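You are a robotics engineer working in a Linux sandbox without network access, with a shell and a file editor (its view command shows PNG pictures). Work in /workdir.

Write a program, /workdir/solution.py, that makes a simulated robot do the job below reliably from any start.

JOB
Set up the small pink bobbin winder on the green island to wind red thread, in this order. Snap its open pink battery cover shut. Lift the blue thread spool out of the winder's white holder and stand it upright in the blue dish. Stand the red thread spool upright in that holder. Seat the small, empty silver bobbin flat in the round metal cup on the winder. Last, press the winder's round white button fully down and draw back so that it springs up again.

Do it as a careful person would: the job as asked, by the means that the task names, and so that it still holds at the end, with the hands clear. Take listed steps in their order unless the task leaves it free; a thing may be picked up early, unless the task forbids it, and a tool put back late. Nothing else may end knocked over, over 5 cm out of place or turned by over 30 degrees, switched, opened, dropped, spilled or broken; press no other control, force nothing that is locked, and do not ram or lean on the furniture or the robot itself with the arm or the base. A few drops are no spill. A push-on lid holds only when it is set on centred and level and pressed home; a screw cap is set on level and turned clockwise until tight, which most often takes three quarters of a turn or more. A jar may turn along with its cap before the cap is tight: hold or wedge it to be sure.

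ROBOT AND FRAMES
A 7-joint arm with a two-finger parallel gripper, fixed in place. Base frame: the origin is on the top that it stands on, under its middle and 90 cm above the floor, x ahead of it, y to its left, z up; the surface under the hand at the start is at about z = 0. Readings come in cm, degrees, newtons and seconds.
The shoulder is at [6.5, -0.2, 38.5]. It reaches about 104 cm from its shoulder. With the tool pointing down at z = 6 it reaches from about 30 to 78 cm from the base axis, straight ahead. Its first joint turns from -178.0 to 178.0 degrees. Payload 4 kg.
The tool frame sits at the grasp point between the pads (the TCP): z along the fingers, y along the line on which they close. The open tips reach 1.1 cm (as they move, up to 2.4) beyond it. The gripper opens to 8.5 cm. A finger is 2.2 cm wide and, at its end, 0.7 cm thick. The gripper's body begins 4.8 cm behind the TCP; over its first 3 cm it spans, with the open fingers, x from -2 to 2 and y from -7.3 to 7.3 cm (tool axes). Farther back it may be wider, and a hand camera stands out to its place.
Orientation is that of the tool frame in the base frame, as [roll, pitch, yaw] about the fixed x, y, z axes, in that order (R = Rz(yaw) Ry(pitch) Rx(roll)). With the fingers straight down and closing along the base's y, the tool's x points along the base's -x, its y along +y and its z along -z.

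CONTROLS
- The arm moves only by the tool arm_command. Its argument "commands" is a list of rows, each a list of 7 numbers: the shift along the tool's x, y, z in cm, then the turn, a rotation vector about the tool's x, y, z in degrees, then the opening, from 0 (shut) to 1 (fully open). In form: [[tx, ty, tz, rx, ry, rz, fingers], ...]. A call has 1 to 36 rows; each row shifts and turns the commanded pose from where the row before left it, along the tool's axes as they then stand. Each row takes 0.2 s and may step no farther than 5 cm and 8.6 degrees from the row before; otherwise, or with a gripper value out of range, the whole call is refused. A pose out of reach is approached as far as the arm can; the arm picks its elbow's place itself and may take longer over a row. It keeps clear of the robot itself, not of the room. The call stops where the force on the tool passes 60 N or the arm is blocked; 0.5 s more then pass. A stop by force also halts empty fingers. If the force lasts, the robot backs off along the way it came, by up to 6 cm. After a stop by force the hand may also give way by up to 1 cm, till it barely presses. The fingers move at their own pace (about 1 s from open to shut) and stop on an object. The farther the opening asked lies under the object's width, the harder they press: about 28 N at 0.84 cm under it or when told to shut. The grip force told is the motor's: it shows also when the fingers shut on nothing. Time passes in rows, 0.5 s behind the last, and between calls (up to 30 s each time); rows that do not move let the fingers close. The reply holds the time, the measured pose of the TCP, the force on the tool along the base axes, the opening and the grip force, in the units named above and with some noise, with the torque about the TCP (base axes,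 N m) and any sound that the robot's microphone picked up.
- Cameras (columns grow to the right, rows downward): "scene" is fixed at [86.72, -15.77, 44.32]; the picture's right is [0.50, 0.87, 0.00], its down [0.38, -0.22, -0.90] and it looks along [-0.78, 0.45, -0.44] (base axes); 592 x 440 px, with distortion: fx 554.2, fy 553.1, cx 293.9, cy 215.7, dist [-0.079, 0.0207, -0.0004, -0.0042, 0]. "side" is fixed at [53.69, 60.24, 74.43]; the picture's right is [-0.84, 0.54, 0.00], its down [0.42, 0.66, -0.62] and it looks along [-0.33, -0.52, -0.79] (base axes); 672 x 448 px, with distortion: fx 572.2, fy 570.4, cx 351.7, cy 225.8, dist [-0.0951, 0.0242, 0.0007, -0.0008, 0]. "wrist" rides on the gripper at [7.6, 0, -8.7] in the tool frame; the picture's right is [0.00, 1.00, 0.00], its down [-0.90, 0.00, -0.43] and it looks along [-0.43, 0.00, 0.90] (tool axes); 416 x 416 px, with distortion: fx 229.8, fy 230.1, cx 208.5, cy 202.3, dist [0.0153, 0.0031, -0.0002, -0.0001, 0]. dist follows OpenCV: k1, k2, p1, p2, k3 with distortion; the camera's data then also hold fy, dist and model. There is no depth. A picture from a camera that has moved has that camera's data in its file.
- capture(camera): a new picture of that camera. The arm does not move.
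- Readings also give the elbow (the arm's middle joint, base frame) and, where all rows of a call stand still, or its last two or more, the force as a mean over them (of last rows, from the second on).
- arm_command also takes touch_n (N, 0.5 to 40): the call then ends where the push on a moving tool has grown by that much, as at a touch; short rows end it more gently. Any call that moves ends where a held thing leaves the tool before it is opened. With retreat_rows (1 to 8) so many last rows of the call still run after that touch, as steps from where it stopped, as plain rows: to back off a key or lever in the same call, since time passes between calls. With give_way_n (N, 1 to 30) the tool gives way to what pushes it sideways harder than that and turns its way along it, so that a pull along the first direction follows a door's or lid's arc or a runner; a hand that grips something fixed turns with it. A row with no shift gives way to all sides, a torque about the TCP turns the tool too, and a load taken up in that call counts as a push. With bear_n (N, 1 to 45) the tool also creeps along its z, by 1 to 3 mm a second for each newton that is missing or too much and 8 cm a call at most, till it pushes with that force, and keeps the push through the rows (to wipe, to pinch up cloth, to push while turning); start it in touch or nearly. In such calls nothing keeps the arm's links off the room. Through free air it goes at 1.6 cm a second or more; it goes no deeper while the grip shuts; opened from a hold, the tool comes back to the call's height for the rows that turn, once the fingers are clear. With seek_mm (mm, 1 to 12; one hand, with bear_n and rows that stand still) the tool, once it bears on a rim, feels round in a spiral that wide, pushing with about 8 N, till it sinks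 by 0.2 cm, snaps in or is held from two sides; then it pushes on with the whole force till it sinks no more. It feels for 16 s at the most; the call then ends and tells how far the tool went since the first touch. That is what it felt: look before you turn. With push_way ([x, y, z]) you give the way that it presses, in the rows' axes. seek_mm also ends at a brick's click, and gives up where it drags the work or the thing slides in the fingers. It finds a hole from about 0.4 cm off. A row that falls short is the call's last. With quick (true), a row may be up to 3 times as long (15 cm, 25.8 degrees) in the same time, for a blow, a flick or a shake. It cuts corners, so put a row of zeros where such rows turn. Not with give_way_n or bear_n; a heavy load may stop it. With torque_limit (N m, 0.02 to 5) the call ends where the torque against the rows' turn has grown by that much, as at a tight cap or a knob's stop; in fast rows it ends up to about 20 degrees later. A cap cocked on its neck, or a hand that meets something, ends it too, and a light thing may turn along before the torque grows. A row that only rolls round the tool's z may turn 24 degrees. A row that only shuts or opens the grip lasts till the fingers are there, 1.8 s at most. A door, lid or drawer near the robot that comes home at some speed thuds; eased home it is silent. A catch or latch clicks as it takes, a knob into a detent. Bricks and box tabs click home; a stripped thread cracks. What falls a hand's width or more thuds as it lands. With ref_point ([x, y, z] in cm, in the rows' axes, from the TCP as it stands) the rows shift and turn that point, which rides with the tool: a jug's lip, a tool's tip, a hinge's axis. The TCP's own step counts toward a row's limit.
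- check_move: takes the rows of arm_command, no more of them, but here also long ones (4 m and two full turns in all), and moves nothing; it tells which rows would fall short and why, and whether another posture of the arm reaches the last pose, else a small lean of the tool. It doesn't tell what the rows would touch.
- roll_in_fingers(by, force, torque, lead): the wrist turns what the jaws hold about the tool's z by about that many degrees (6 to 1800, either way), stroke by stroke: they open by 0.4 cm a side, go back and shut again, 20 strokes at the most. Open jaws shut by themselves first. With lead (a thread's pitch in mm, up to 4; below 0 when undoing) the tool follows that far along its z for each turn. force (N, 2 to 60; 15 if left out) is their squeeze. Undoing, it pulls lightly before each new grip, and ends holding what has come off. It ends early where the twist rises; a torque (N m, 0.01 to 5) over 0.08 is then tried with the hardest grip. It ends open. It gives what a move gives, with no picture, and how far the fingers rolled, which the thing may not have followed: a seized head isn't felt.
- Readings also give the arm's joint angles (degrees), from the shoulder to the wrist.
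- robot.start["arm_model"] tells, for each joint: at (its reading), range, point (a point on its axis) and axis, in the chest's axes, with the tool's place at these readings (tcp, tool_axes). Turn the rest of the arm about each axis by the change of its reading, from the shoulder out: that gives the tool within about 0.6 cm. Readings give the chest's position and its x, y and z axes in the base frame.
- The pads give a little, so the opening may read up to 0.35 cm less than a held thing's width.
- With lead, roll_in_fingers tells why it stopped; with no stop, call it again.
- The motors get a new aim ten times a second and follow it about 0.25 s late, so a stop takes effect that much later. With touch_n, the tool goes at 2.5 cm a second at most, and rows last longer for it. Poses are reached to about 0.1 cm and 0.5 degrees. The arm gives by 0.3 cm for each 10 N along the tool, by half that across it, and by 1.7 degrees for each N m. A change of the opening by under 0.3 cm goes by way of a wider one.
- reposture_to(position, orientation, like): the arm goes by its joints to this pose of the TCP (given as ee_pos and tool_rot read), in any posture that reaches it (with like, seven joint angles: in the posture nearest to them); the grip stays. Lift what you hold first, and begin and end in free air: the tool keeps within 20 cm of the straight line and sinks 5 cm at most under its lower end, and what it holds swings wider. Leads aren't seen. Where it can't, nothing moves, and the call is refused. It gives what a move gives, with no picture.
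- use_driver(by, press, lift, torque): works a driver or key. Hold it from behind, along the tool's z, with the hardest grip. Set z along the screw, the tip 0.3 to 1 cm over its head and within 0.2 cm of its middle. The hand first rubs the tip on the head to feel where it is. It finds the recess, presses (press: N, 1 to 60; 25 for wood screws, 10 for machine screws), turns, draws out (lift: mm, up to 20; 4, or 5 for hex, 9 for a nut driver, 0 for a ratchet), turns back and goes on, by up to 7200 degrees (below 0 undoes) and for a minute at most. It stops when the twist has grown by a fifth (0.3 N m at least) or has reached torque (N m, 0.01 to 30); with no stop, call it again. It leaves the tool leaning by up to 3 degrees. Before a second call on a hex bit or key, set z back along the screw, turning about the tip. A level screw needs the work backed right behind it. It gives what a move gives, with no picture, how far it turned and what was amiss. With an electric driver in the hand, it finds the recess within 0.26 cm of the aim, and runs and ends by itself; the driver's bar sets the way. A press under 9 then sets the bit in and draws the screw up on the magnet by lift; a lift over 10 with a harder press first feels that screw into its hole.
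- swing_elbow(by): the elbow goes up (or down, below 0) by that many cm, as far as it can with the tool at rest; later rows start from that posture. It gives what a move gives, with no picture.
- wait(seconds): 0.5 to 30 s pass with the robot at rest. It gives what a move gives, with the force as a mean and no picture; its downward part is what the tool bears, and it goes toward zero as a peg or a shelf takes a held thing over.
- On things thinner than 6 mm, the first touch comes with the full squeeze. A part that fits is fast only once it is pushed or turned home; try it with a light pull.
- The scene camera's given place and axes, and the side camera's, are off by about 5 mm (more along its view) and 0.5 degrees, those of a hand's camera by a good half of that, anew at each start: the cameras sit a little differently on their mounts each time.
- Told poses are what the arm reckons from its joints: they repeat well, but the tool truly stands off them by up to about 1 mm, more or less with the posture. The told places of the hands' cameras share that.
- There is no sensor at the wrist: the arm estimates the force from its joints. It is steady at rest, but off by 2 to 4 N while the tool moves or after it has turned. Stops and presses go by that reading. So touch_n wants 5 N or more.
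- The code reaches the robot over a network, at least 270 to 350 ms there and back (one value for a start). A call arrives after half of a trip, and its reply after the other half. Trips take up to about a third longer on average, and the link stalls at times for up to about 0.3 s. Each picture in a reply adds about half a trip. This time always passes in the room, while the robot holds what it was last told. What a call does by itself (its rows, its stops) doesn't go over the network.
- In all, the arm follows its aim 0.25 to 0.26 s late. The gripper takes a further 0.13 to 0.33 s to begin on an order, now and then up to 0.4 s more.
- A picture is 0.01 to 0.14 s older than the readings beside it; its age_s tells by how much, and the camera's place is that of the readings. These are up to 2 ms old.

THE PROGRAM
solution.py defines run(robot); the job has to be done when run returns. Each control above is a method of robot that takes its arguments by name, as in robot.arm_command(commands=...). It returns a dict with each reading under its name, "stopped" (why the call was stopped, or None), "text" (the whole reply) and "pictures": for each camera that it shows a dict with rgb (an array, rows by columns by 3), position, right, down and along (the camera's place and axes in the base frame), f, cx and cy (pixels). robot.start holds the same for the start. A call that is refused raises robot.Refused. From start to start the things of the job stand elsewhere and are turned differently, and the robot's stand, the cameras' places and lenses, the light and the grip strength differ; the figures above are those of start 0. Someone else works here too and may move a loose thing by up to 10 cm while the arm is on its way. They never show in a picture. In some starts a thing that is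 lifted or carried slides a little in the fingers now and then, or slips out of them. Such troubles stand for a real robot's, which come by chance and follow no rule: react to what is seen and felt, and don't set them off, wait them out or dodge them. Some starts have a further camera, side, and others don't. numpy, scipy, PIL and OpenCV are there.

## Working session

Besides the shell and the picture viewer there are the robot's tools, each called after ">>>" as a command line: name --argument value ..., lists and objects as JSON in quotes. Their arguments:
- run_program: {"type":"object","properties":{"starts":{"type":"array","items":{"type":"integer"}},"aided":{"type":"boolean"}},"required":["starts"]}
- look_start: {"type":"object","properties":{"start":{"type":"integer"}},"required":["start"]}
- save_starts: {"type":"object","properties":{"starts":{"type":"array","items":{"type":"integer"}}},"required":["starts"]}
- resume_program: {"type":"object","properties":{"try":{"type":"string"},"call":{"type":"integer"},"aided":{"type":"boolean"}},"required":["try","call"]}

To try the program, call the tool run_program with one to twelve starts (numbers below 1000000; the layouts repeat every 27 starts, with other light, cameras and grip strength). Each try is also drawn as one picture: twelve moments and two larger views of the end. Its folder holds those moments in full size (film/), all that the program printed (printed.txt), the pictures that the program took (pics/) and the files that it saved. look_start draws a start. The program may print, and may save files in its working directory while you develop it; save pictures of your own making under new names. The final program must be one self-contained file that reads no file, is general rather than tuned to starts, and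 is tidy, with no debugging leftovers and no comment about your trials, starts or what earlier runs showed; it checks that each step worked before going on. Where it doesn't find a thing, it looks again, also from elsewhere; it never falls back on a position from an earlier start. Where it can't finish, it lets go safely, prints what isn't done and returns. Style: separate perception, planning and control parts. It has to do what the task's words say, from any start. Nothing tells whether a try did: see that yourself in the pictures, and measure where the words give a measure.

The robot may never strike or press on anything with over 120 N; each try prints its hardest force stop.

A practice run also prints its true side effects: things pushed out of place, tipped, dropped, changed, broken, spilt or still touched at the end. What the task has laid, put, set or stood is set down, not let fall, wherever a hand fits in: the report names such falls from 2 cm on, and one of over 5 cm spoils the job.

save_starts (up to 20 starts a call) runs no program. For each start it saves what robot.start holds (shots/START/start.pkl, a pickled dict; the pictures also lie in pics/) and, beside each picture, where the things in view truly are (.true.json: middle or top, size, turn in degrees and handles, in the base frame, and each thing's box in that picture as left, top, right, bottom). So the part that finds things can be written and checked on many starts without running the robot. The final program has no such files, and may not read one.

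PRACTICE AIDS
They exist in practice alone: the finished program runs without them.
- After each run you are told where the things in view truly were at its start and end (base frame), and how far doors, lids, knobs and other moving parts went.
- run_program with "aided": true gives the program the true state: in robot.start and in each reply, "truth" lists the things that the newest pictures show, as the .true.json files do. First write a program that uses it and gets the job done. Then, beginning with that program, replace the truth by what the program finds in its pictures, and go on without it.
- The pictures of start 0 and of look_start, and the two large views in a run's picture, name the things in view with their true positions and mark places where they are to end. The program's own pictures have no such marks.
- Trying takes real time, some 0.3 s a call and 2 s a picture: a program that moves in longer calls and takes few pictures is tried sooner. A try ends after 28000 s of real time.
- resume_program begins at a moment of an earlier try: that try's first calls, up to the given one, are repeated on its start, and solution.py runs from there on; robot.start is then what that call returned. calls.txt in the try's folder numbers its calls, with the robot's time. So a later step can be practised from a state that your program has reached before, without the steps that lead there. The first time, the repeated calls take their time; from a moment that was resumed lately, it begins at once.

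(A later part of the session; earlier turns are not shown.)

```bash
cd /workdir; cat src/p4_control.py | tail -n +421
```

```text
        if not (self.started or lit):
            raise Setback("the button didn't start the winder")

    # ---- Picking up.

    def pick_up(self, part, goal):
        """Leaves the part in the hand, held so that the hand can stand it upright at about goal."""
        if self.held is None:
            if part in self.on_winder:
                pose = from_frame(self.winder.frame, self.on_winder[part])
                hand = self.grasp_on_winder(part, pose)
            else:
                pose, hand = self.find_grasp(part, goal.lean)
            self.scout(hand, goal._replace(lean=max(hand.lean, 0.0)))
            self.last_place[part] = pose.centre
            self.grip(part, top_chosen(part, pose, hand.yaw), hand)
        self.check_grip()

    def ways_to(self, part, pose):
        return ways_at_winder(lambda yaw, lean: grasp_at(part, pose, yaw, lean), self.yaw, (0.0, 10.0, 20.0))

    def grasp_on_winder(self, part, pose):
        if tilt_of(pose) < 10:
            return self.first_in_reach(self.ways_to(part, pose))
        return self.first_in_reach([hand for hand, _ in self.ranked(grasp_options(part, pose), hand_points(5.0), 10.0)])

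    def find_grasp(self, part, least_lean):
        def odds(place):
            way = apart(place, self.last_place.get(part, place))
            return 0.55 ** sum(apart(place, lead) < 2.5 for lead in self.false_leads) / (1 + (way / 70) ** 2)

        def sightings_in(view):
            found = part_sightings(view, part, self.winder, self.dish, part in self.disturbed)
            return [sighting._replace(score=sighting.score * odds(sighting.place)) for sighting in found]

        self.space.forget_loose_things()
        pose, view = self.seek(part.name, sightings_in, self.last_place.get(part))
        self.false_leads.append(pose.centre)
        views = [view, self.look_from_above(pose.centre, [view])]
        if part in self.disturbed:
            pose = self.make_out(part, pose.centre, views)
        if self.winder.covers(pose.centre):
            return pose, self.grasp_on_winder(part, pose)
        options, above = grasp_options(part, pose, least_lean), -np.inf
        if self.dish is not None and apart(pose.centre, self.dish) < DISH_RADIUS:
            options, above = [option for option in grasp_options(part, pose) if option.hand.lean == 0], 7.5
        points = hand_points(2 * part.radius + FINGER_ROOM)
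        return pose, self.roomiest(options, points, pose.centre, views, [body_of(part, pose, 0.3)], above)

    def make_out(self, part, place, high_views):
        """How a part stands, leans or lies, from close looks at it."""
        views = []
        for _ in range(3):
            options = close_look_options(place, [view.position for view in views])
            hands = [hand for hand, room in self.ranked(options, hand_points(FULL_OPENING), -np.inf) if room > 1]
            if hands:
                self.travel(self.first_in_reach(hands))
                views.append(self.look())
        pose, support = locate_part(views if len(views) > 1 else views + high_views, part, place, 3.0)
        print('located', len(views), pose.centre.round(2), round(tilt_of(pose)), round(bearing(pose.axis)), round(support, 2))
        if support < 0.5:
            raise Setback(f"the {part.name} can't be made out")
        return pose

    def grip(self, part, pose, hand):
        width = 2 * part.radius
        tight = any(apart(bump.position, hand.position) < 3 for bump in self.bumps)
        self.arm.open_to(width + (LEAST_FINGER_ROOM if tight else FINGER_ROOM))
        self.travel(raised(hand, 8.0 if hand.position[2] < 6 else 6.0))
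        view, on_winder = self.look(), self.winder.covers(pose.centre)
        if on_winder:
            self.track_winder(view)
        sighting = follow_part(view, part, pose, by_colour=bool(part.thread) or not (on_winder or lies(pose)))
        print('hover', part.name, round(sighting.score, 2), (sighting.place - pose.centre).round(2), round(hand.yaw), hand.lean)
        if sighting.score < 0.3:
            self.give_up_place(part)
            raise Setback(f"the {part.name} isn't where it was")
        self.false_leads = []
        hand = grasp_at(part, sighting.thing, hand.yaw, hand.lean)
        self.come_down_to(hand)
        pose, support = fit_part([self.look()], part, sighting.thing, (0.3, 0.03 if part.thread else 0.01, 0.1))
        print('pre', round(support, 2), (pose.centre - sighting.place).round(2))
        if support < 0.4:
            raise Setback(f"the {part.name} isn't between the fingers")
        self.arm.centre_on(grasp_at(part, pose, hand.yaw, hand.lean).position)
        self.arm.open_to(0)
        self.give_up_place(part)
        if abs(self.arm.opening - width) > 0.45:
            self.disturbed.add(part)
            raise Setback(f"the fingers didn't close on the {part.name}")
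        self.part, self.held = part, held_in(self.arm.tool, pose)
        self.rise_to(self.arm.position[2] + max(CARRY_HEIGHT - body_of(part, pose)[:, 2].min(), 2.0))

    def give_up_place(self, part):
        if self.on_winder.pop(part, None):
            self.disturbed.add(part)

    def check_grip(self):
        """A new picture. Notes a part that has slid, and takes it anew if it has swung too far."""
        view = self.look()
        held, support = fit_held(view, self.part, self.held)
        print('held', round(support, 2), (held.centre - self.held.centre).round(2), round(upright_lean(held), 1))
        if support > 0.45:
            self.held = held
        if not -20 < upright_lean(self.held) < MOST_LEAN - 2:
            self.put_aside()
            raise Setback(f'the {self.part.name} has to be taken anew')
        return view

    # ---- Setting down.

    def lower_till_touch(self, most):
        """The height of the held part's foot where it, or the hand, comes down on something."""
        touched = not self.arm.shift(-most * UP, step=0.12, touch=5)
        self.check_hold()
        return foot_of(self.part, from_frame(self.arm.tool, self.held))[2] if touched else -np.inf

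    def release(self):
        self.held = None
        self.last_place[self.part] = self.arm.position
        self.arm.open_to(2 * self.part.radius + 1.5)
        self.rise_to(NEAR_HEIGHT)

    def put_aside(self):
        """Puts the held part down on open table."""
        self.rise_to(NEAR_HEIGHT)
        points = hand_points(2 * self.part.radius + FINGER_ROOM)
        options = aside_options(self.space, self.part, self.held, self.arm.hand, points)
        hand = self.first_in_reach([hand for hand, _ in self.ranked(options, points, -np.inf)])
        self.travel(raised(hand, 6.0))
        self.come_down_to(raised(hand, 1.5))
        self.lower_till_touch(3.0)
        self.disturbed.add(self.part)
        self.placed.discard(self.part)
        self.release()

    def seat(self, seat_of, rim, play):
        """Lowers the held part into a seat of the winder, feeling round if it lands on the rim."""
        def over_seat(height, yaw):
            return placing(self.part, self.held, at_height(seat_of(self.winder), height), yaw)

        try:
            ways = ways_at_winder(lambda yaw, _: over_seat(rim, yaw), self.yaw, [upright_lean(self.held)])
            hand = raised(self.first_in_reach(ways), CARRY_HEIGHT - rim)
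        except OutOfReach:
            self.put_aside()
            raise
        self.travel(hand)
        self.track_winder(self.check_grip())
        floor = seat_of(self.winder)[2]
        for offset in feeling_pattern(hand.yaw, play):
            self.move([over_seat(rim + 0.5, hand.yaw)], step=1.0, touch=8)
            self.placed.add(self.part)
            self.track_winder(self.check_grip())
            above = over_seat(rim + 0.5, hand.yaw)
            if abs(above.lean - self.arm.hand.lean) > 1.5 or abs(above.position[2] - self.arm.position[2]) > 0.2:
                self.move([above], step=0.5)
            self.arm.centre_on(above.position + offset)
            foot = self.lower_till_touch(rim + 0.5 - floor + 0.9)
            print(self.part.name, 'stopped', (foot_of(self.part, from_frame(self.arm.tool, self.held)) - seat_of(self.winder)).round(2))
            if -0.6 < foot - floor < 0.35 * (rim - floor):
                return self.release()
        self.put_aside()
        raise Setback(f"the {self.part.name} didn't go into its seat")

    def check_seat(self, part, seat, play):
        """Looks from two sides whether a part stands straight and all the way down in its seat."""
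        self.arm.open_to(FULL_OPENING)
        views = []
        for side in (0, -90 if self.yaw > middle_yaw(seat) else 90):
            self.move(route(self.arm.hand, near_look(seat, self.yaw + side, 3), NEAR_HEIGHT))
            views.append(self.look())
        if is_seated(views, part, seat, play):
            return
        self.placed.discard(part)
        self.disturbed.add(part)
        pose, support = locate_part(views, part, standing(part, seat).centre, 2.0)
        if support > 0.5 and self.winder.covers(pose.centre):
            self.on_winder[part] = into_frame(self.winder.frame, pose)
        raise Setback(f"the {part.name} doesn't sit right")

    def part_to_winder(self, part, seat_of, rim, play):
        if self.held is not None or part not in self.placed:
            self.pick_up(part, self.ways_to(part, standing(part, seat_of(self.winder)))[0])
            self.seat(seat_of, rim, play)
        self.check_seat(part, seat_of(self.winder), play)

    def red_spool_to_holder(self):
        self.part_to_winder(RED_SPOOL, lambda winder: winder.holder, Winder.HOLDER_RIM, Winder.HOLDER_PLAY)

    def bobbin_to_cup(self):
        self.part_to_winder(BOBBIN, lambda winder: winder.cup, Winder.CUP_RIM, Winder.CUP_PLAY)

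    def find_dish(self):
        """Finds the dish and a hand pose that has room to stand a spool in it."""
        self.space.forget_loose_things()
        self.dish, view = self.seek('dish', lambda view: dish_sightings(view, self.posts(view)), self.dish)
        spool = standing(BLUE_SPOOL, self.dish)
        options = [Option(grasp_at(BLUE_SPOOL, spool, yaw, 0.0), 0.0) for yaw in range(0, 360, 15)]
        hand = self.roomiest(options, hand_points(5.0), self.dish, [view], above=7.5)
        self.over_dish = hand._replace(position=at_height(self.dish, NEAR_HEIGHT))

    def track_dish(self, view):
        found = dish_sightings(view, self.posts(view))
        print('dish', [(round(s.score, 2), (s.place - self.dish).round(2)) for s in found])
        if not found or found[0].score < 0.3 or apart(found[0].place, self.dish) > 2:
            self.over_dish = None
            raise Setback("the dish isn't where it was")
        self.dish = found[0].thing

    def blue_spool_to_dish(self):
        def over_floor(height):
            return placing(BLUE_SPOOL, self.held, self.dish + height * UP, self.over_dish.yaw)

        if self.over_dish is None:
            self.find_dish()
        self.pick_up(BLUE_SPOOL, self.over_dish)
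        self.travel(over_floor(CARRY_HEIGHT - DISH_FLOOR))
        for height in (4.2, 1.2):
            self.track_dish(self.check_grip())
            self.come_down_to(over_floor(height))
        self.track_dish(self.look())
        foot = self.lower_till_touch(2.8)
        print('blue stopped', round(foot - DISH_FLOOR, 2))
        if abs(foot - DISH_FLOOR) > 1.2:
            raise Setback("the blue spool didn't come down on the dish's floor")
        self.release()
        self.check_dish()

    def check_dish(self):
        view = self.look()
        self.track_dish(view)
        sighting = follow_part(view, BLUE_SPOOL, standing(BLUE_SPOOL, self.dish), 3.0)
        print('in dish', round(sighting.score, 2), (sighting.place - self.dish).round(2))
        if sighting.score < 0.4:
            raise Setback("the blue spool doesn't stand in the dish")

    def make_sure_of_dish(self):
        """Something that was dropped since may have knocked the blue spool over."""
        if self.dropped:
            try:
                self.travel(self.over_dish)
                self.check_dish()
            except Setback:
                self.carry_out(self.blue_spool_to_dish)

    def withdraw(self):
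        """Puts down what is still held and lifts the hand clear."""
        try:
            if self.held is not None:
                self.put_aside()
        except Setback:
            if self.held is not None:
                self.arm.shift(-self.arm.position[2] * UP, step=0.4, touch=5)
                self.arm.open_to(2 * self.part.radius + 1.5)
        self.arm.shift(max(24 - self.arm.position[2], 0.0) * UP, step=1.5)


def run(robot):
    job = Job(robot)
    steps = [('find the winder', job.survey),
             ('shut the battery cover', job.shut_cover),
             ('stand the blue spool in the dish', job.blue_spool_to_dish),
             ('stand the red spool in the holder', job.red_spool_to_holder),
             ('seat the bobbin in the cup', job.bobbin_to_cup),
             ('make sure that the blue spool still stands', job.make_sure_of_dish),
             ('press the button', job.press_button)]
    try:
        while steps:
            job.carry_out(steps[0][1])
            steps.pop(0)
        print('The winder is set up.')
    except (Failure, robot.Refused) as why:
        print(f"Gave up, as {why}. Not done: {', '.join(name for name, _ in steps)}.")
    job.withdraw()
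```

```bash
cd /workdir; cat src/p1_shapes.py; head -300 src/p2_perception.py
```

```text
# ======================================================================== shapes

# Colour contrasts: weights on red, green and blue. ANY stands for a change of any kind.
LIGHT = np.array([1.0, 1.0, 1.0]) / 3
PINK = np.array([1.0, -2.0, 1.0]) / 1.5
RED = np.array([1.0, -0.5, -0.5])
BLUE = np.array([-0.5, -0.5, 1.0])
YELLOW = -BLUE
ANY = np.zeros(3)

# A loose round part. The pads pinch it so far up from its middle, and the tips reach past that
# point by bite. Turned up by topple degrees from lying, it comes to stand on its end.
Part = namedtuple('Part', 'name radius height thread pinch bite topple')
BLUE_SPOOL = Part('blue spool', 1.43, 5.0, 'blue', 1.0, 1.15, 90.0)
RED_SPOOL = BLUE_SPOOL._replace(name='red spool', thread='red')
BOBBIN = Part('bobbin', 1.02, 1.2, None, 0.3, 0.35, 65.0)

# Where a part is: its middle and the way its axis points.
Pose = namedtuple('Pose', 'centre axis')

DISH_RADIUS, DISH_HEIGHT, DISH_FLOOR = 5.85, 3.6, 0.4
SHOULDER = np.array([6.5, 0.0, 38.5])
FULL_OPENING = 8.5


def standing(part, foot):
    return Pose(foot + UP * part.height / 2, UP)


def foot_of(part, pose):
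    return pose.centre - pose.axis * part.height / 2


def body_of(part, pose, margin=0.0):
    """The corners of a convex body round a part."""
    rim = (part.radius + margin) * spokes(pose.axis, 16)
    return np.vstack([pose.centre + side * (part.height / 2 + margin) * pose.axis + rim for side in (-1, 1)])


def from_frame(frame, pose):
    position, rotation = frame
    return Pose(position + rotation.apply(pose.centre), rotation.apply(pose.axis))


def into_frame(frame, pose):
    position, rotation = frame
    return Pose(rotation.inv().apply(pose.centre - position), rotation.inv().apply(pose.axis))


def tilt_of(pose):
    return float(np.degrees(np.arccos(np.clip(abs(pose.axis[2]), 0, 1))))


def lies(pose):
    return tilt_of(pose) > 60


class Winder:
    """The winder's layout: u runs across it toward the cover, v along it toward the cup."""
    HALF_U, HALF_V, TOP, ROUNDING = 4.5, 7.5, 3.6, 0.7
    HOLDER_RIM, CUP_RIM = 5.1, 4.6
    HOLDER_PLAY, CUP_PLAY = 0.22, 0.13
    HINGE_U, COVER_V, COVER_TOP = 1.4, -3.0, 5.4

    def __init__(self, x, y, yaw):
        self.pose = np.array([x, y, yaw], float)
        self.yaw = float(yaw)
        self.centre = np.array([x, y, 0.0])
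        self.frame = self.centre, Rotation.from_euler('z', yaw, degrees=True)
        self.u, self.v = heading(yaw), heading(yaw + 90)
        self.holder = self.at(-1.8, -4.5, self.TOP)
        self.cup = self.at(-1.8, 4.5, 4.1)
        self.button = self.at(2.4, 4.8, 4.1)
        self.lamp = self.at(2.6, 1.6, 3.65)

    def at(self, u, v, z):
        return self.centre + u * self.u + v * self.v + z * UP

    def covers(self, points, margin=0.0):
        d = np.asarray(points) - self.centre
        return (abs(d @ self.u) < self.HALF_U + margin) & (abs(d @ self.v) < self.HALF_V + margin)


def tip_reach(opening):
    """How far the finger tips stand out beyond the TCP; the fingers swing on links."""
    return float(np.sqrt(5.715 ** 2 - (opening / 2 - 0.6) ** 2) - 3.293)


def corners(xs, ys, zs):
    return np.array([[x, y, z] for x in xs for y in ys for z in zs], float)


def finger_hulls(opening):
    """Convex pieces of the fingers as the wrist camera sees them, in the tool frame."""
    tip, y = tip_reach(opening), opening / 2
    one = [corners((-0.85, 0.85), (y, y + 0.75), (tip, tip - 3.9)),
           np.vstack([corners((-0.7, 0.7), (y + 0.5, y + 1.4), (tip - 0.5,)),
                      corners((-0.9, 0.9), (y + 0.5, y + 1.9), (tip - 3.9,))]),
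           np.vstack([corners((-1.3, 1.3), (y + 0.05, y + 2.0), (tip - 4.2,)),
                      corners((-1.5, 1.5), (0.7 * y, y / 2 + 4.0), (-7.5,))]),
           np.vstack([corners((-1.1, 1.1), (y + 1.8, y + 3.8), (tip - 4.5,)),
                      corners((-1.1, 1.1), (2.0, y / 2 + 6.8), (-8.0,))])]
    return one + [hull * (1, -1, 1) for hull in one] + [corners((-3.0, 2.0), (-3, 3), (-6.2, -8.0))]


# ==================================================================== perception

class View:
    """A picture with its camera, its colour classes and the pixels that the fingers hide."""

    def __init__(self, picture, tool=None, opening=None):
        self.rgb = np.asarray(picture['rgb'], np.float32)
        self.told = (np.array(picture['position'], float),
                     np.array([picture['right'], picture['down'], picture['along']], float))
        self.position, self.axes = self.told
        self.matrix = np.array([[picture['f'], 0, picture['cx']],
                                [0, picture.get('fy', picture['f']), picture['cy']], [0, 0, 1.0]])
        self.distortion = np.array(picture.get('dist', np.zeros(5)), float)
        self.tool, self.opening = tool, opening
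        self.hand = np.zeros(self.rgb.shape[:2], np.uint8)
        self.colours = colour_classes(self.rgb)

    @cached_property
    def oddness(self):
        """How far each pixel differs from the ground around it, from 0 to 1; shadows count little."""
        ground = cv2.medianBlur(self.rgb.astype(np.uint8), 61)
        ratio = np.log((cv2.GaussianBlur(self.rgb, (0, 0), 0.8) + 20) / (ground + np.float32(20)))
        light = ratio.mean(axis=2)
        tint = np.linalg.norm(ratio - light[..., None], axis=2)
        return np.clip(np.hypot(light / np.where(light > 0, 0.25, 0.6), tint / 0.1) - 0.35, 0, 1).astype(np.float32)

    def remounted(self, mount):
        """The same view with the camera shifted and turned along its own axes."""
        view = copy.copy(self)
        position, axes = self.told
        view.position = position + mount[:3] @ axes
        view.axes = Rotation.from_rotvec(mount[3:], degrees=True).as_matrix() @ axes
        return view

    def mask_fingers(self):
        position, rotation = self.tool
        self.hand = self.shape(*[position + rotation.apply(h) for h in finger_hulls(self.opening)])
        return self

    def project(self, points):
        q = (np.asarray(points, float) - self.position) @ self.axes.T
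        depth = np.maximum(q[..., 2], 0.3)
        x, y = np.clip(q[..., 0] / depth, -9, 9), np.clip(q[..., 1] / depth, -9, 9)
        k1, k2, p1, p2, k3 = self.distortion
        r2 = np.minimum(x * x + y * y, 2.0)
        gain = 1 + r2 * (k1 + r2 * (k2 + r2 * k3))
        bent = np.stack([x * gain + 2 * p1 * x * y + p2 * (r2 + 2 * x * x),
                         y * gain + 2 * p2 * x * y + p1 * (r2 + 2 * y * y)], -1)
        return bent * np.diag(self.matrix)[:2] + self.matrix[:2, 2]

    def on_plane(self, pixel, z):
        """Where a pixel's ray meets the height z; very far off for a ray that doesn't."""
        flat = cv2.undistortPoints(np.array(pixel, float).reshape(1, 1, 2), self.matrix, self.distortion)
        ray = np.append(flat[0, 0], 1.0) @ self.axes
        return self.position + ray * (z - self.position[2]) / min(ray[2], -1e-3)

    def scale(self, point):
        """Pixels for each cm at a point."""
        return self.matrix[0, 0] / max((point - self.position) @ self.axes[2], 1.0)

    def shape(self, *hulls):
        """The pixels that these convex bodies cover."""
        mask = np.zeros(self.rgb.shape[:2], np.uint8)
        for hull in hulls:
            cv2.fillConvexPoly(mask, cv2.convexHull(np.round(self.project(hull)).astype(np.int32)), 1)
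        return mask

    def shows(self, points):
        """Which points are in the picture and clear of the fingers."""
        return sample(self.hand, self.project(np.atleast_2d(points))[None], 1)[0] == 0

    def share(self, colour, points):
        """The share of the visible ones among these points that have this colour."""
        seen = self.shows(points)
        return float(sample(self.colours[colour], self.project(points)[None])[0][seen].sum() / max(seen.sum(), 1))


def sample(image, pixels, outside=0):
    """The image's values at a table of pixel places."""
    return cv2.remap(image, pixels.astype(np.float32), None, cv2.INTER_LINEAR, borderValue=outside)


def colour_classes(rgb):
    """Masks of wood, pink, red, blue and glare. The wooden top, warmer than the floor, is the reference."""
    r, g, b = np.moveaxis(cv2.GaussianBlur(rgb, (0, 0), 0.8), -1, 0)
    total = r + g + b + 12.0
    pinkness, warmth = (r + b - 2 * g) / total, (r - b) / total
    likely = (total > 330) & (abs(pinkness + 0.025) < 0.04) & (warmth > 0.035) & (warmth < 0.22)
    usual = (-0.026, 0.1, 560.0)
    if likely.sum() > 2000:
        likely &= warmth > np.percentile(warmth[likely], 85) - 0.055
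        usual = [np.median(channel[likely]) for channel in (pinkness, warmth, total)]
    pinkness, warmth, light = pinkness - usual[0], warmth - usual[1], total / usual[2]
    masks = dict(
        wood=(abs(pinkness) < 0.03) & (warmth > -0.055) & (warmth < 0.13) & (light > 0.25),
        pink=(pinkness > 0.042) & (pinkness < 0.22) & (warmth > -0.11) & (warmth < 0.14) & (light > 0.4),
        red=(pinkness > 0.22) & (warmth > 0.14),
        blue=(warmth < -0.22) & (b > 25),
        glare=(r > 248) & (g > 240))
    return {name: mask.astype(np.uint8) for name, mask in masks.items()}


def blobs(view, mask, z, least, most):
    """Patches of a mask within the arm's reach: their middles at height z and areas in cm^2."""
    _, _, stats, middles = cv2.connectedComponentsWithStats(mask & (1 - view.hand))
    found = []
    for pixels, middle in zip(stats[1:, cv2.CC_STAT_AREA], middles[1:]):
        if pixels >= 6:
            point = view.on_plane(middle, z)
            area = pixels / view.scale(point) ** 2
            if least < area < most and within_reach(point):
                found.append((point, area))
    return sorted(found, key=lambda blob: -blob[1])


def within_reach(point):
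    return 17 < apart(point, (0, 0)) < 88 and point[0] > -35


# ---- Outlines: points on a thing's edges, each with the contrast that falls off outward.

Outline = namedtuple('Outline', 'points tangents outward contrast visible')


def joined(*outlines):
    return Outline(*[np.concatenate(field) for field in zip(*outlines)])


def circle(view, centre, axis, radius, contrast, half=None, count=32):
    """A circle, or its half that is 'near' to the camera or 'far' from it."""
    outward = spokes(axis, count)
    points = centre + radius * outward
    facing = np.sum(outward * unit(view.position - points), axis=1)
    visible = {None: np.ones(count, bool), 'near': facing > 0.03, 'far': facing < 0}[half]
    across = outward - axis if half == 'near' else outward
    return Outline(points, np.cross(axis, outward), across, np.tile(contrast, (count, 1)), visible)


def flank(view, start, end, radius, side, contrast, count):
    """The silhouette line of a rod on one of its sides."""
    along = unit(end - start)
    toward = np.cross(np.cross(along, view.position - start), along)
    across = unit(np.cross(along, toward))
    sine = min(radius / np.linalg.norm(toward), 1.0)
    outward = sine * unit(toward) + np.sqrt(1 - sine ** 2) * across * np.sign(across @ side)
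    points = np.linspace(start, end, count) + radius * outward
    return Outline(points, *[np.tile(v, (count, 1)) for v in (along, outward, contrast)], np.ones(count, bool))


def without_hidden(view, outline, posts):
    """Drops the points behind upright cylinders, each given as foot, radius and height."""
    rays = view.position - outline.points
    visible = outline.visible.copy()
    for foot, radius, height in posts:
        offset = foot - outline.points
        enter, leave = np.maximum(offset[:, 2] / rays[:, 2], 0), (offset[:, 2] + height) / rays[:, 2]
        nearest = np.sum(offset[:, :2] * rays[:, :2], axis=1) / (np.sum(rays[:, :2] ** 2, axis=1) + 1e-9)
        nearest = np.clip(nearest, enter, np.maximum(enter, leave))
        gap = np.linalg.norm((offset - nearest[:, None] * rays)[:, :2], axis=1)
        visible &= (leave <= enter) | (gap > radius)
    return outline._replace(visible=visible)


def winder_outline(view, winder, posts=()):
    sides = []
    for normal, along, depth, length in ((winder.u, winder.v, winder.HALF_U, winder.HALF_V),
                                         (winder.v, winder.u, winder.HALF_V, winder.HALF_U)):
        for outward in (normal, -normal):
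            wall_seen = (view.position - winder.centre) @ outward > depth
            radius, z = (0.1, 0.1) if wall_seen else (winder.ROUNDING, winder.TOP - winder.ROUNDING)
            middle, half = winder.centre + (depth - radius) * outward + z * UP, (length - 1) * along
            sides.append(flank(view, middle - half, middle + half, radius, outward, PINK, int(3 * length)))
    rim = at_height(winder.holder, winder.HOLDER_RIM)
    low = joined(*sides,
                 circle(view, rim, UP, 2.14, -PINK, 'far', 48),
                 circle(view, rim, UP, 1.7, -LIGHT, 'far', 48),
                 circle(view, winder.holder, UP, 2.14, -PINK, 'near', 48),
                 circle(view, at_height(winder.cup, winder.CUP_RIM), UP, 1.6, -PINK, count=48),
                 circle(view, at_height(winder.button, winder.TOP), UP, 1.29, -LIGHT, 'near'),
                 circle(view, at_height(winder.button, 3.9), UP, 1.29, -LIGHT, 'far'),
                 circle(view, winder.lamp, UP, 0.25, -LIGHT, count=10))
    cover = [(winder.at(2.7, winder.COVER_V + v, winder.TOP), 1.5, 1.8) for v in (-1.9, 0, 1.9)]
    low = without_hidden(view, low, cover + [(at_height(winder.button, 3.9), 1.15, 0.15)])
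    return without_hidden(view, joined(low, circle(view, winder.button, UP, 1.05, LIGHT, 'far')), posts)


def dish_outline(view, centre, posts):
    return without_hidden(view, circle(view, at_height(centre, DISH_HEIGHT), UP, DISH_RADIUS, BLUE, count=72), posts)


def axis_toward(view, pose):
    return pose.axis if pose.axis @ (view.position - pose.centre) >= 0 else -pose.axis


def part_outline(view, part, pose):
    axis = axis_toward(view, pose)
    top, foot = pose.centre + axis * part.height / 2, pose.centre - axis * part.height / 2
    if part.thread is None and not lies(pose):
        return joined(circle(view, top, axis, part.radius, ANY, count=40),
                      circle(view, foot + 0.2 * axis, axis, part.radius - 0.02, ANY, 'near', 20))
    if part.thread is None:
        behind = circle(view, foot + 0.05 * axis, axis, part.radius - 0.04, ANY, count=28)
        rays = view.position - behind.points
        passing = behind.points + rays * (part.height / np.maximum(rays @ axis, 1e-3))[:, None]
        side = np.cross(axis, view.position - pose.centre)
        return joined(circle(view, top - 0.05 * axis, axis, part.radius - 0.04, ANY, count=28),
                      behind._replace(visible=np.linalg.norm(passing - top, axis=1) > part.radius),
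                      *[flank(view, foot + 0.2 * axis, pose.centre, 0.3, s * side, LIGHT, 4) for s in (-1, 1)])
    thread = RED if part.thread == 'red' else BLUE
    facing = axis @ unit(view.position - top)
    paper = top + 0.1 * axis
    label = joined(circle(view, paper, axis, 0.3, -LIGHT, count=20), circle(view, paper, axis, 1.285, YELLOW, 'near'))
    side = np.cross(axis, view.position - pose.centre)
    flanks = joined(*[flank(view, foot + 0.5 * axis, top - 0.6 * axis, 1.29, s * side, thread, 12) for s in (-1, 1)])
    clear_of_flange = ((top - flanks.points) @ axis) * np.sqrt(1 - facing ** 2) > 0.9 * facing
    upper, lower = (0.36, 0.38) if lies(pose) else (0.24, 0.5)
    return joined(label._replace(visible=label.visible & (facing > 0.3 and not lies(pose))),
                  flanks._replace(visible=clear_of_flange),
                  circle(view, top - upper * axis, axis, 1.43, LIGHT, 'near'),
                  circle(view, foot + lower * axis, axis, 1.29, -LIGHT, 'near'))


def post_of(part, pose):
    """An upright cylinder that stands for a part where it hides other things."""
    return foot_of(part, pose), part.radius + 0.2, part.height


# ---- Matching outlines to pictures.

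def image_normals(view, outline):
    pixels = view.project(outline.points)
    tangents = unit(view.project(outline.points + 0.02 * outline.tangents) - pixels)
    normals = tangents[:, ::-1] * (1, -1)
    outward = view.project(outline.points + 0.02 * outline.outward) - pixels
    return pixels, normals * np.sign(np.sum(normals * outward, axis=1, keepdims=True))


def edge_strength(step, contrast):
    """The size of colour steps (points by places by colours) in each point's contrast."""
    return np.where(contrast.any(axis=1)[:, None], np.einsum('npc,nc->np', step, contrast),
                    np.linalg.norm(step, axis=2) / 1.7)


def nearest_edges(view, outline, reach):
    """Searches across the outline: the edges' places, normals and weights, and what is in sight."""
    pixels, normals = image_normals(view, outline)
    offsets = np.arange(-reach - 1.5, reach + 1.6, 0.5)
    lines = pixels[:, None] + offsets[:, None] * normals[:, None]
    along = (normals[:, ::-1] * (1, -1))[:, None]
    profile = sum(sample(view.rgb, lines + k * along) for k in (-1, 0, 1)) / 3
    strength = edge_strength(profile[:, :-4] - profile[:, 4:], outline.contrast)
    before, middle, after, offsets = strength[:, :-2], strength[:, 1:-1], strength[:, 2:], offsets[3:-3]
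    peaks = middle * ((middle >= before) & (middle > after) & (middle > 8))
    best = np.arange(len(pixels)), np.argmax(peaks * np.exp(-0.5 * (offsets / reach) ** 2), axis=1)
    bend = np.minimum(before[best] - 2 * middle[best] + after[best], -1e-6)
    near_fingers = sample(view.hand, pixels[:, None] + np.array([[-2.0], [0.0], [2.0]]) * normals[:, None], 1)
    in_sight = outline.visible & ~near_fingers.any(axis=1)
    weights = np.minimum(peaks[best] / 25, 1) * in_sight
    shift = np.where(weights > 0, offsets[best[1]] + 0.25 * (before[best] - after[best]) / bend, 0)
    return pixels + shift[:, None] * normals, normals, weights, in_sight


def fit(model, prior, spread, reaches=(4, 3, 2, 2), tolerance=1.0):
    """Robustly fits the values of model(values) -> [(view, outline), ...] to the pictures' edges.

    Gives the values and their support: the share of the outline that lies on an edge.
    """
    prior, stiffness = np.array(prior, float), np.array(spread, float) ** -2
    values = prior.copy()
    for reach in reaches:
        matches = [nearest_edges(view, outline, reach) for view, outline in model(values)]
        edges, normals, weights, in_sight = [np.concatenate(field) for field in zip(*matches)]

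        def misses(at):
            pixels = np.concatenate([view.project(outline.points) for view, outline in model(at)])
            return np.sum(normals * (pixels - edges), axis=1)

        now = misses(values)
        slopes = np.stack([(misses(values + 1e-3 * e) - now) / 1e-3 for e in np.eye(len(values))], axis=1)
        slopes[np.abs(slopes).max(axis=1) > 300] = 0
        change = np.zeros(len(values))
        for width in reach / np.array([2.0, 3.0, 4.0, 4.0, 4.0]):
            miss = now + slopes @ change
            trust = weights / (1 + (miss / width) ** 2) ** 2
            change -= np.linalg.solve((slopes.T * trust) @ slopes + np.diag(stiffness),
                                      slopes.T @ (trust * miss) + stiffness * (values + change - prior))
        values = values + change
    on_edge = (weights > 0) & (np.abs(now + slopes @ change) < tolerance)
    return values, float(on_edge.sum() / max(in_sight.sum(), 20))


def scan(view, outline, anchor, span):
    """Slides an outline over the picture by up to span cm: the best score and the anchor's place."""
    pixels, normals = [field[outline.visible] for field in image_normals(view, outline)]
    if len(pixels) < 8:
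        return 0.0, anchor
    reach = span * view.scale(anchor)
    steps = np.linspace(-reach, reach, min(2 * int(reach / 1.2) + 1, 61))
    shifts = np.stack(np.meshgrid(steps, steps), -1).reshape(1, -1, 2)
    gap = max(1.3, 0.8 * reach / 30) * normals[:, None]
```

```bash
cd /workdir; tail -n +301 src/p2_perception.py; cat dev/tail.py; cat dev/lid.py; cat dev/t56.py; ls; ls runs 2>/dev/null | tail -30
```

```text
    places = pixels[:, None] + shifts
    step = sample(view.rgb, places - gap) - sample(view.rgb, places + gap)
    in_sight = (sample(view.hand, places - gap, 1) | sample(view.hand, places + gap, 1)) == 0
    votes = np.clip(edge_strength(step, outline.contrast[outline.visible]) / 25, -0.5, 1) * in_sight
    scores = votes.sum(axis=0) / np.maximum(in_sight.sum(axis=0), 0.7 * len(pixels))
    best = int(np.argmax(scores))
    return float(scores[best]), view.on_plane(view.project(anchor) + shifts[0, best], anchor[2])


# ---- What a picture shows of a thing: a score from 0 to 1, a place, and the thing as fitted.

Sighting = namedtuple('Sighting', 'score place thing')


def best_first(sightings):
    return sorted(sightings, key=lambda sighting: -sighting.score)


def wood_around(view, place, radius):
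    return view.share('wood', at_height(place, 0) + radius * spokes(UP, 24))


# ---- The winder.

def winder_sightings(view):
    mask = cv2.morphologyEx(view.colours['pink'], cv2.MORPH_OPEN, np.ones((3, 3), np.uint8))
    found = []
    for hint, _ in blobs(view, mask, 2.8, 12, 220)[:4]:
        trials = []
        for yaw in range(0, 360, 6):
            score, place = scan(view, winder_outline(view, Winder(*hint[:2], yaw)), at_height(hint, Winder.TOP), 4.0)
            trials.append((score, *place[:2], yaw))
        fits = [refit_winder(view, Winder(*trial[1:]), loose=True) for trial in sorted(trials)[-4:]]
        winder, support = max(fits, key=lambda result: result[1])
        top = np.array([winder.at(u, v, Winder.TOP) for u in range(-4, 5) for v in range(-7, 8)])
        score = support * min(view.share('pink', top) / 0.45, 1) * min(wood_around(view, winder.centre, 13) / 0.4, 1)
        found.append(Sighting(score, winder.centre, winder))
    return best_first(found)


def refit_winder(view, winder, posts=(), loose=False):
    spread, reaches = ((2, 2, 6), (6, 4, 3, 2, 2)) if loose else ((0.3, 0.3, 0.3), (4, 2, 2))
    pose, support = fit(lambda x: [(view, winder_outline(view, Winder(*x), posts))], winder.pose, spread, reaches)
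    return Winder(*pose), support


def calibrate(views, winder):
    """The wrist camera's true seat on its mount, from views of the winder from several sides."""
    def model(x):
        guess, seated = Winder(*x[:3]), [view.remounted(x[3:]) for view in views]
        spool = post_of(BLUE_SPOOL, standing(BLUE_SPOOL, guess.holder))
        return [(view, winder_outline(view, guess, [spool])) for view in seated]

    values, support = fit(model, [*winder.pose, 0, 0, 0, 0, 0, 0], (3, 3, 5, 0.4, 0.4, 0.6, 0.4, 0.4, 0.4),
                          (14, 10, 7, 5, 3, 2, 2))
    return Winder(*values[:3]), values[3:], support


def cover_looks_shut(view, winder):
    """Seen from the side that it shuts toward, the cover hides the dark battery bay."""
    bay = np.array([winder.at(u, winder.COVER_V + v, winder.COVER_TOP)
                    for u in np.linspace(2.0, 3.6, 5) for v in np.linspace(-2.4, 2.4, 9)])
    return view.share('pink', bay) > 0.9


def lamp_is_lit(view, winder):
    around = winder.lamp + 0.6 * spokes(UP, 8)
    light = sample(view.rgb, view.project(np.vstack([winder.lamp, around]))[None])[0] @ LIGHT
    return light[0] > 0.7 * np.median(light[1:])


# ---- The dish.

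def dish_body(centre):
    rim = at_height(centre, DISH_HEIGHT) + (DISH_RADIUS + 0.4) * spokes(UP, 24)
    return np.vstack([rim, at_height(centre, 0) + (DISH_RADIUS - 1.0) * spokes(UP, 24)])


def dish_sightings(view, posts=()):
    found = []
    for hint, _ in blobs(view, view.colours['blue'], 2.5, 12, 170)[:3]:
        place = at_height(hint, DISH_HEIGHT)
        for span in (5.0, 1.5):
            _, place = scan(view, dish_outline(view, place, posts), place, span)
        xy, support = fit(lambda x: [(view, dish_outline(view, x, posts))], place[:2], (2, 2), (6, 5, 4), 3.0)
        wall = without_hidden(view, circle(view, at_height(xy, DISH_HEIGHT), UP, DISH_RADIUS - 0.7, ANY), posts)
        wall = wall.points[wall.visible]
        score = support * view.share('blue', wall) * min(view.shows(wall).sum() / 14, 1)
        score *= min(wood_around(view, xy, DISH_RADIUS + 2) / 0.3, 1)
        found.append(Sighting(score, at_height(xy, DISH_FLOOR), at_height(xy, DISH_FLOOR)))
    return best_first(found)


# ---- Spools and bobbin.

def fit_part(views, part, pose, spread, reaches=(4, 3, 2, 2), posts=()):
    """Refines a pose; spread tells how unsure its place (level and upward) and its tilt are."""
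    turns = spokes(pose.axis, 4)[:2]

    def posed(x):
        return Pose(pose.centre + x[:3], Rotation.from_rotvec(x[3:] @ turns, degrees=True).apply(pose.axis))

    def model(x):
        return [(view, without_hidden(view, part_outline(view, part, posed(x)), posts)) for view in views]

    level, upward, tilt = spread
    values, support = fit(model, np.zeros(5), (level, level, upward, tilt, tilt), reaches)
    return posed(values), support


def fit_held(view, part, held):
    """A held part's pose in the tool frame. It can slide down and swivel between the pads."""
    ways = np.array([[1.0, 0, 0], [0, 1.0, 0], view.tool[1].inv().apply(-UP)])

    def posed(x):
        return Pose(held.centre + x[:3] @ ways, Rotation.from_euler('y', x[3], degrees=True).apply(held.axis))

    def model(x):
        return [(view, part_outline(view, part, from_frame(view.tool, posed(x))))]

    values, support = fit(model, np.zeros(4), (0.1, 0.05, 0.02, 1.0), (2, 2))
    if values[0] > 0.07:    # A slide down looks much the same as a shift toward the camera.
        values, support = fit(model, (0, 0, 1.3 * values[0], 0), (0.02, 0.05, 0.3, 1.0), (2, 2))
    if support < 0.55:
        trials = [fit(model, (0, 0, sunk, swivel), (0.05, 0.05, 0.3, 6.0), (5, 3, 2, 2))
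                  for sunk in np.arange(-0.25, 0.45 * part.height, 0.25) for swivel in (0, -10, 10)]
        slid = max(trials, key=lambda trial: trial[1])
        if slid[1] > support + 0.15:
            values, support = slid
    return posed(values), support


def spot_hints(view, ground):
    """Places where a spot of about the bobbin's size stands out from a ground of given colours."""
    odd = view.oddness * (1 - view.hand)
    ground = np.max([view.colours[name] for name in ground], axis=0).astype(np.float32)
    found = []
    for size in (7, 11, 15, 21, 29):
        wide = (2 * size + 5, 2 * size + 5)
        spot = (cv2.blur(odd, (size, size)) - 1.3 * cv2.blur(odd, wide)) * (cv2.blur(ground, wide) > 0.55)
        for row, column in np.argwhere((spot > 0.1) & (spot == ndimage.maximum_filter(spot, size))):
            point = view.on_plane((column, row), 0.8)
            if within_reach(point) and 1.1 < size / view.scale(point) < 2.3:
                found.append((spot[row, column], point))
    hints = []
    for _, point in sorted(found, key=lambda spot: -spot[0]):
        if all(apart(point, other) > 1.5 for other in hints):
            hints.append(point)
    return hints


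def flat_disc_support(view, point):
    """How well a flat disc, wider than the bobbin, explains the spot at a point."""
    def rim(xy):
        return circle(view, at_height(xy, 0.3), UP, 1.4, ANY, count=40)

    place = view.on_plane(view.project(point), 0.3)
    _, place = scan(view, rim(place), place, 1.8)
    xy, support = fit(lambda x: [(view, rim(x))], place[:2], (0.5, 0.5), (2, 2))
    inner = sample(view.oddness, view.project(at_height(xy, 0.3) + 1.15 * spokes(UP, 24))[None])
    return support * np.mean(inner > 0.3)


def smudge_score(view, point):
    """From afar, a bobbin on its side is a small, dark and mottled spot on a clean ground."""
    grid = np.stack(np.meshgrid(*[np.linspace(-2.6, 2.6, 27)] * 2), -1)
    pixels, radius = view.project(point) + grid * view.scale(point), np.linalg.norm(grid, axis=2)
    light, in_sight = np.log(sample(view.rgb, pixels) @ LIGHT + 20), sample(view.hand, pixels, 1) == 0
    core, ring = radius < 1.05, (radius > 1.9) & (radius < 2.6) & in_sight
    if ring.sum() < 120 or not in_sight[radius < 1.5].all():
        return 0.0
    ground = np.median(light[ring])
    clean = (light > ground - 0.3) & (sum(sample(view.colours[c], pixels) for c in ('wood', 'pink', 'blue')) > 0)
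    darkest, dark, brightest = np.percentile(light[core], (10, 20, 97))
    alone = ramp(clean[ring].mean(), 0.5, 0.9) * ramp(np.mean(light[ring] < ground - 0.6), 0.07, 0.01)
    mottled = ramp(brightest - darkest, 0.35, 0.6) * (1 - float(sample(view.colours['red'], pixels)[core].mean()))
    return alone * mottled * ramp(ground - dark, 0.3, 0.55) * ramp(ground - dark, 1.2, 0.95)


def looks_right(view, part, pose):
    """How well the colours in and around a pose suit the part, from 0 to 1."""
    def mean(values, mask):
        return float(values[mask > 0].sum() / max(mask.sum(), 1))

    body = view.shape(body_of(part, pose)) & ~view.hand
    around = view.shape(body_of(part, pose, 0.6)) & ~view.shape(body_of(part, pose, 0.2)) & ~view.hand
    if part.thread is None:
        inside, outside = mean(view.oddness, body), mean(view.oddness, around)
        return float(np.clip((inside - outside) / 0.55, 0, 1)) * (1 - outside)
    axis = axis_toward(view, pose)
    flange = view.shape(body_of(part._replace(height=0.3), Pose(pose.centre + (part.height / 2 - 0.15) * axis, axis)))
    thread = view.shape(body_of(part._replace(radius=1.2, height=part.height - 1.0), pose)) & ~flange & ~view.hand
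    depth = cv2.distanceTransform(thread, cv2.DIST_L2, 3)
    core = (depth > min(2.0, 0.6 * depth.max())).astype(np.uint8)
    colour, red = view.colours[part.thread], view.colours['red']
    return min(mean(colour, core) / 0.6, 1.0) * (1 - mean(colour, flange) ** 2) * (1 - mean(red, around))


def follow_part(view, part, pose, span=1.8, by_colour=True):
    """A sighting of a part that is turned as in pose, at its height and within span of its place."""
    _, centre = scan(view, part_outline(view, part, pose), pose.centre, span)
    pose, support = fit_part([view], part, pose._replace(centre=centre), (0.5, 0.01, 0.1), (2, 2))
    score = support * looks_right(view, part, pose) if by_colour else support
    if part.thread is None and by_colour and score > 0.2 and pose.centre[2] < 1.1:
        score *= max(ramp(support - flat_disc_support(view, pose.centre), -0.05, 0.2), 0.1)
    return Sighting(float(score), pose.centre, pose)


def sight_part(view, part, hint, floor, may_lie, span=1.8):
    """The best sighting near a hint of a part that stands on a floor, or maybe lies on it."""
    def resting(height, axis):
        return Pose(view.on_plane(view.project(hint), floor + height), axis)

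    found = [follow_part(view, part, resting(part.height / 2, UP), span)]
    if may_lie and part.thread:
        lying = max((resting(part.radius, heading(yaw)) for yaw in range(0, 180, 10)),
                    key=lambda pose: scan(view, part_outline(view, part, pose), pose.centre, span)[0])
        found.append(follow_part(view, part, lying, span))
    elif may_lie:
        lying = resting(part.radius, heading(0))
        trust = 0.85 if floor < Winder.TOP else 0.55    # The winder has spots of its own.
        found.append(Sighting(trust * smudge_score(view, lying.centre), lying.centre, lying))
    return best_first(found)[0]


def part_sightings(view, part, winder, dish, fallen):
    """Sightings of a part upright on the table or, if it has fallen, anywhere and anyhow."""
    if part.thread is None:
        hints = spot_hints(view, ('wood', 'pink', 'blue'))[:18] if fallen else spot_hints(view, ('wood',))[:8]
    else:
        colour = view.colours[part.thread]
        if dish is not None and part.thread == 'blue':
            colour = colour & ~view.shape(dish_body(dish))
        hints = [point for point, _ in blobs(view, colour, 2.2, 0.3, 16)[:5]]
    found = []
    for hint in hints:
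        on_top = view.on_plane(view.project(hint), Winder.TOP + part.radius)
        if winder.covers(on_top):
            if fallen and (part.thread or min(apart(on_top, p) for p in (winder.button, winder.holder)) > 1.6):
                found.append(sight_part(view, part, hint, Winder.TOP, True))
        elif dish is not None and apart(hint, dish) < DISH_RADIUS:
            if fallen:
                found.append(sight_part(view, part, hint, DISH_FLOOR, True))
        elif wood_around(view, hint, 3.0) > 0.3:
            found.append(sight_part(view, part, hint, 0.0, fallen))
    if fallen and dish is not None and part.thread == 'blue' and view.shows(dish).all():
        found.append(sight_part(view, part, dish + 2 * UP, DISH_FLOOR, True, 4.0))
    return best_first(found)


def crossing(origins, points):
    """The point nearest to the rays from origins through points, and how far it is off them."""
    squares = [np.eye(3) - np.outer(ray, ray) for ray in unit(np.array(points) - origins)]
    point = np.linalg.solve(np.sum(squares, axis=0) + 1e-6 * np.eye(3), sum(s @ o for s, o in zip(squares, origins)))
    return point, max(np.linalg.norm(s @ (point - o)) for s, o in zip(squares, origins))


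def locate_part(views, part, place, span):
    """A part's pose, however it leans or lies, from views from different sides; and its support."""
    axes = [UP] + [np.cos(np.radians(tilt)) * UP + np.sin(np.radians(tilt)) * heading(yaw)
                   for tilt, step, end in ((22, 45, 360), (45, 30, 360), (68, 24, 360), (90, 12, 180))
                   for yaw in range(0, end, step)]
    trials = []
    for axis in axes:
        scores, points = zip(*[scan(view, part_outline(view, part, Pose(place, axis)), place, span) for view in views])
        centre, off = crossing([view.position for view in views], points)
        trials.append((np.mean(scores) - 0.4 * off - max(0.4 - centre[2], 0), Pose(centre, axis)))
    trials.sort(key=lambda trial: -trial[0])
    fits = [fit_part(views, part, pose, (0.5, 0.5, 12.0), (3, 2, 2)) for _, pose in trials[:5]]
    pose, support = max(fits, key=lambda result: result[1])
    way_up = label_side(views, part, pose) if part.thread and lies(pose) else pose.axis[2]
    return pose._replace(axis=pose.axis if way_up >= 0 else -pose.axis), support


def label_side(views, part, pose):
    """Positive if a lying spool's axis points to its top, which has a yellow label; its foot is white."""
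    evidence = 0.0
    for view in views:
        axis = axis_toward(view, pose)
        end = pose.centre + axis * part.height / 2
        face = sample(view.rgb, view.project(end + 0.8 * spokes(axis, 12))[None])[0].mean(axis=0)
        wood = np.median(view.rgb[view.colours['wood'] > 0], axis=0)
        yellowness = face @ YELLOW / (face @ LIGHT + 1) - wood @ YELLOW / (wood @ LIGHT + 1)
        evidence += yellowness * max(axis @ unit(view.position - end) - 0.1, 0.0) * (axis @ pose.axis)
    return evidence


def is_seated(views, part, seat, play):
    """Whether a part stands straight and all the way down in a seat. Of the bobbin in its metal cup,
    only the near edge of the top stands out, against the dark gap under it."""
    def outline(view, xy):
        if part.thread:
            return part_outline(view, part, standing(part, at_height(xy, seat[2])))
        return circle(view, at_height(xy, seat[2] + part.height), UP, part.radius, LIGHT, 'near', 48)

    xy, support = fit(lambda x: [(view, outline(view, x)) for view in views], seat[:2], (play, play), (3, 2, 2))
    print('seat', part.name, round(support, 2), (xy - seat[:2]).round(2))
    return support > 0.58 and apart(xy, seat) < play + 0.15


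# ---- development wrapper: records every call for offline replay
import pickle as _pickle, traceback as _tb, builtins as _b
_run = run
class _Rec:
    def __init__(s, robot): s._r = robot; s.start = robot.start; s.Refused = robot.Refused; s.log = []
    def __getattr__(s, name):
        def call(**kw):
            try: r = getattr(s._r, name)(**kw)
            except s._r.Refused as e:
                s.log.append((name, kw, str(e))); raise
            s.log.append((name, kw, dict(r))); return r
        return call
_lines = []
def print(*a): _lines.append(f'[{len(_rec.log)}] ' + ' '.join(map(str, a)))
def run(robot):
    global _rec
    _rec = _Rec(robot)
    try: _run(_rec)
    except Exception: print(_tb.format_exc())
    _pickle.dump((dict(robot.start), _rec.log), open('rec.pkl', 'wb')); open('notes.txt', 'w').write('\n'.join(_lines) + '\n')
# how near the hand came to the heat press lid and the socket post in recorded runs
from lib import *
import sys
def press_frame(layout):
    T=truth(layout); fr=-np.array(T['winder battery cover']['axis']); ax=np.cross(fr,UP)   # ax: away from the control box, fr: to the front
    for n,(a,f) in {'heat press switch':(20.4,-20.9),'heat press plug':(29.5,8.8),'heat press dial':(20.4,-26.1),'heat press lid':(0,-12),'heat press cord':(26.9,2.5)}.items():
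        if n in T: return np.array(T[n]['centre'])*(1,1,0)+a*ax+f*fr+14*UP,ax,fr
    print('no press in',layout); return np.array([300.,0,0]),ax,fr
def lid_gap(P,F):
    o,ax,fr=F; a=np.radians(57.7); l=fr*np.cos(a)+UP*np.sin(a); n=np.cross(ax,l); d=P-o
    q=np.stack([abs(d@ax)-15,abs(d@l-19)-16,abs(d@n+1.5)-3.5],-1)
    return (np.linalg.norm(np.maximum(q,0),axis=-1)+np.minimum(q.max(-1),0)).min()
def gaps(d):
    start,log=pickle.load(open(d+'/rec.pkl','rb')); F=press_frame(int(d.split('start')[-1])%27)
    pos=np.array(start['ee_pos']); rot=Rotation.from_euler('xyz',start['tool_rot'],degrees=True); best=(99,0); H=hand_points(8.5)
    for i,(n,kw,r) in enumerate(log,1):
        if isinstance(r,str) or n in('capture','check_move'): continue
        if n=='arm_command' and not r['stopped']:
            for row in kw['commands']:
                pos=pos+rot.apply(row[:3]); rot=rot*Rotation.from_rotvec(row[3:6],degrees=True)
                best=min(best,(round(lid_gap(pos+rot.apply(H),F),1),i))
        pos=np.array(r['ee_pos']); rot=Rotation.from_euler('xyz',r['tool_rot'],degrees=True)
    return best
if __name__=='__main__':
    R=[(gaps(d),d.split('/')[-1]) for p in sys.argv[1:] for d in sorted(glob.glob(f'/workdir/runs/{p}_start*')) if glob.glob(d+'/rec.pkl')]
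    print(len(R),[(float(g),i,n) for (g,i),n in sorted(R)[:14]])
from lib import *
D=pickle.load(open('tab.pkl','rb')); S=Space(); r=np.linalg.norm(S.floor,axis=2)
def sd(m):
    dep=lambda k:cv2.distanceTransform(k.astype(np.uint8),cv2.DIST_L2,5)
    return np.where(m,.5-dep(m),dep(~m)-.5)
def at(M,P): return ndimage.map_coordinates(M,(P[:,:2]-S.CORNER[:2]).T,order=1,mode='nearest')
for sig,th in ((6,.7),(6,.8),(8,.65),(8,.7),(8,.75),(10,.65),(10,.7),(12,.65)):
    out=[];wall=[];work=[]
    for run,i,t,(o,ax,fr) in D:
        T=np.unpackbits(t)[:30000].reshape(150,200)>0
        M=sd(ndimage.gaussian_filter((~T&(r>30))*1.,sig)>th)
        out.append(at(M,np.array([o-15*ax+k*fr for k in range(2,21,2)])).max())
        wall.append(at(M,np.array([o-25*ax+14*fr]))[0])
    print(sig,th,'lid sticks out',np.percentile(out,[50,90,100]).round(1),'wall to region',np.percentile(wall,[5,25,50,90]).round(1))
ims=[]
for run,i,t,(o,ax,fr) in D[::len(D)//14]:
    T=np.unpackbits(t)[:30000].reshape(150,200)>0; m=ndimage.gaussian_filter((~T&(r>30))*1.,8)>.7
    im=np.dstack([T*200+30,T*170+30,m*150+30]).astype(np.uint8)
    for k in range(2,21): p=np.round(o-15*ax+k*fr-S.CORNER).astype(int); im[p[0],p[1]]=(255,0,0)
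    im=cv2.resize(im[::-1,::-1],None,fx=1.6,fy=1.6,interpolation=cv2.INTER_NEAREST); cv2.putText(im,f'{run[9:]} {i}',(2,12),0,.45,(255,255,255),1); ims.append(im)
sheet(ims,'a.png',1620)
build.sh
dev
pics
runs
shots
solution.py
src
start0
019_start57
020_start38
020_start40
020_start41
020_start48
020_start54
020_start56
020_start62
020_start64
020_start69
020_start70
020_start73
020_start79
022_start1001
022_start203
022_start2500
022_start5003
022_start517
022_start7777
023_start517
024_start2701
024_start2703
024_start2706
024_start2715
024_start2717
024_start2719
024_start2720
024_start2721
024_start2726
024_start517
```

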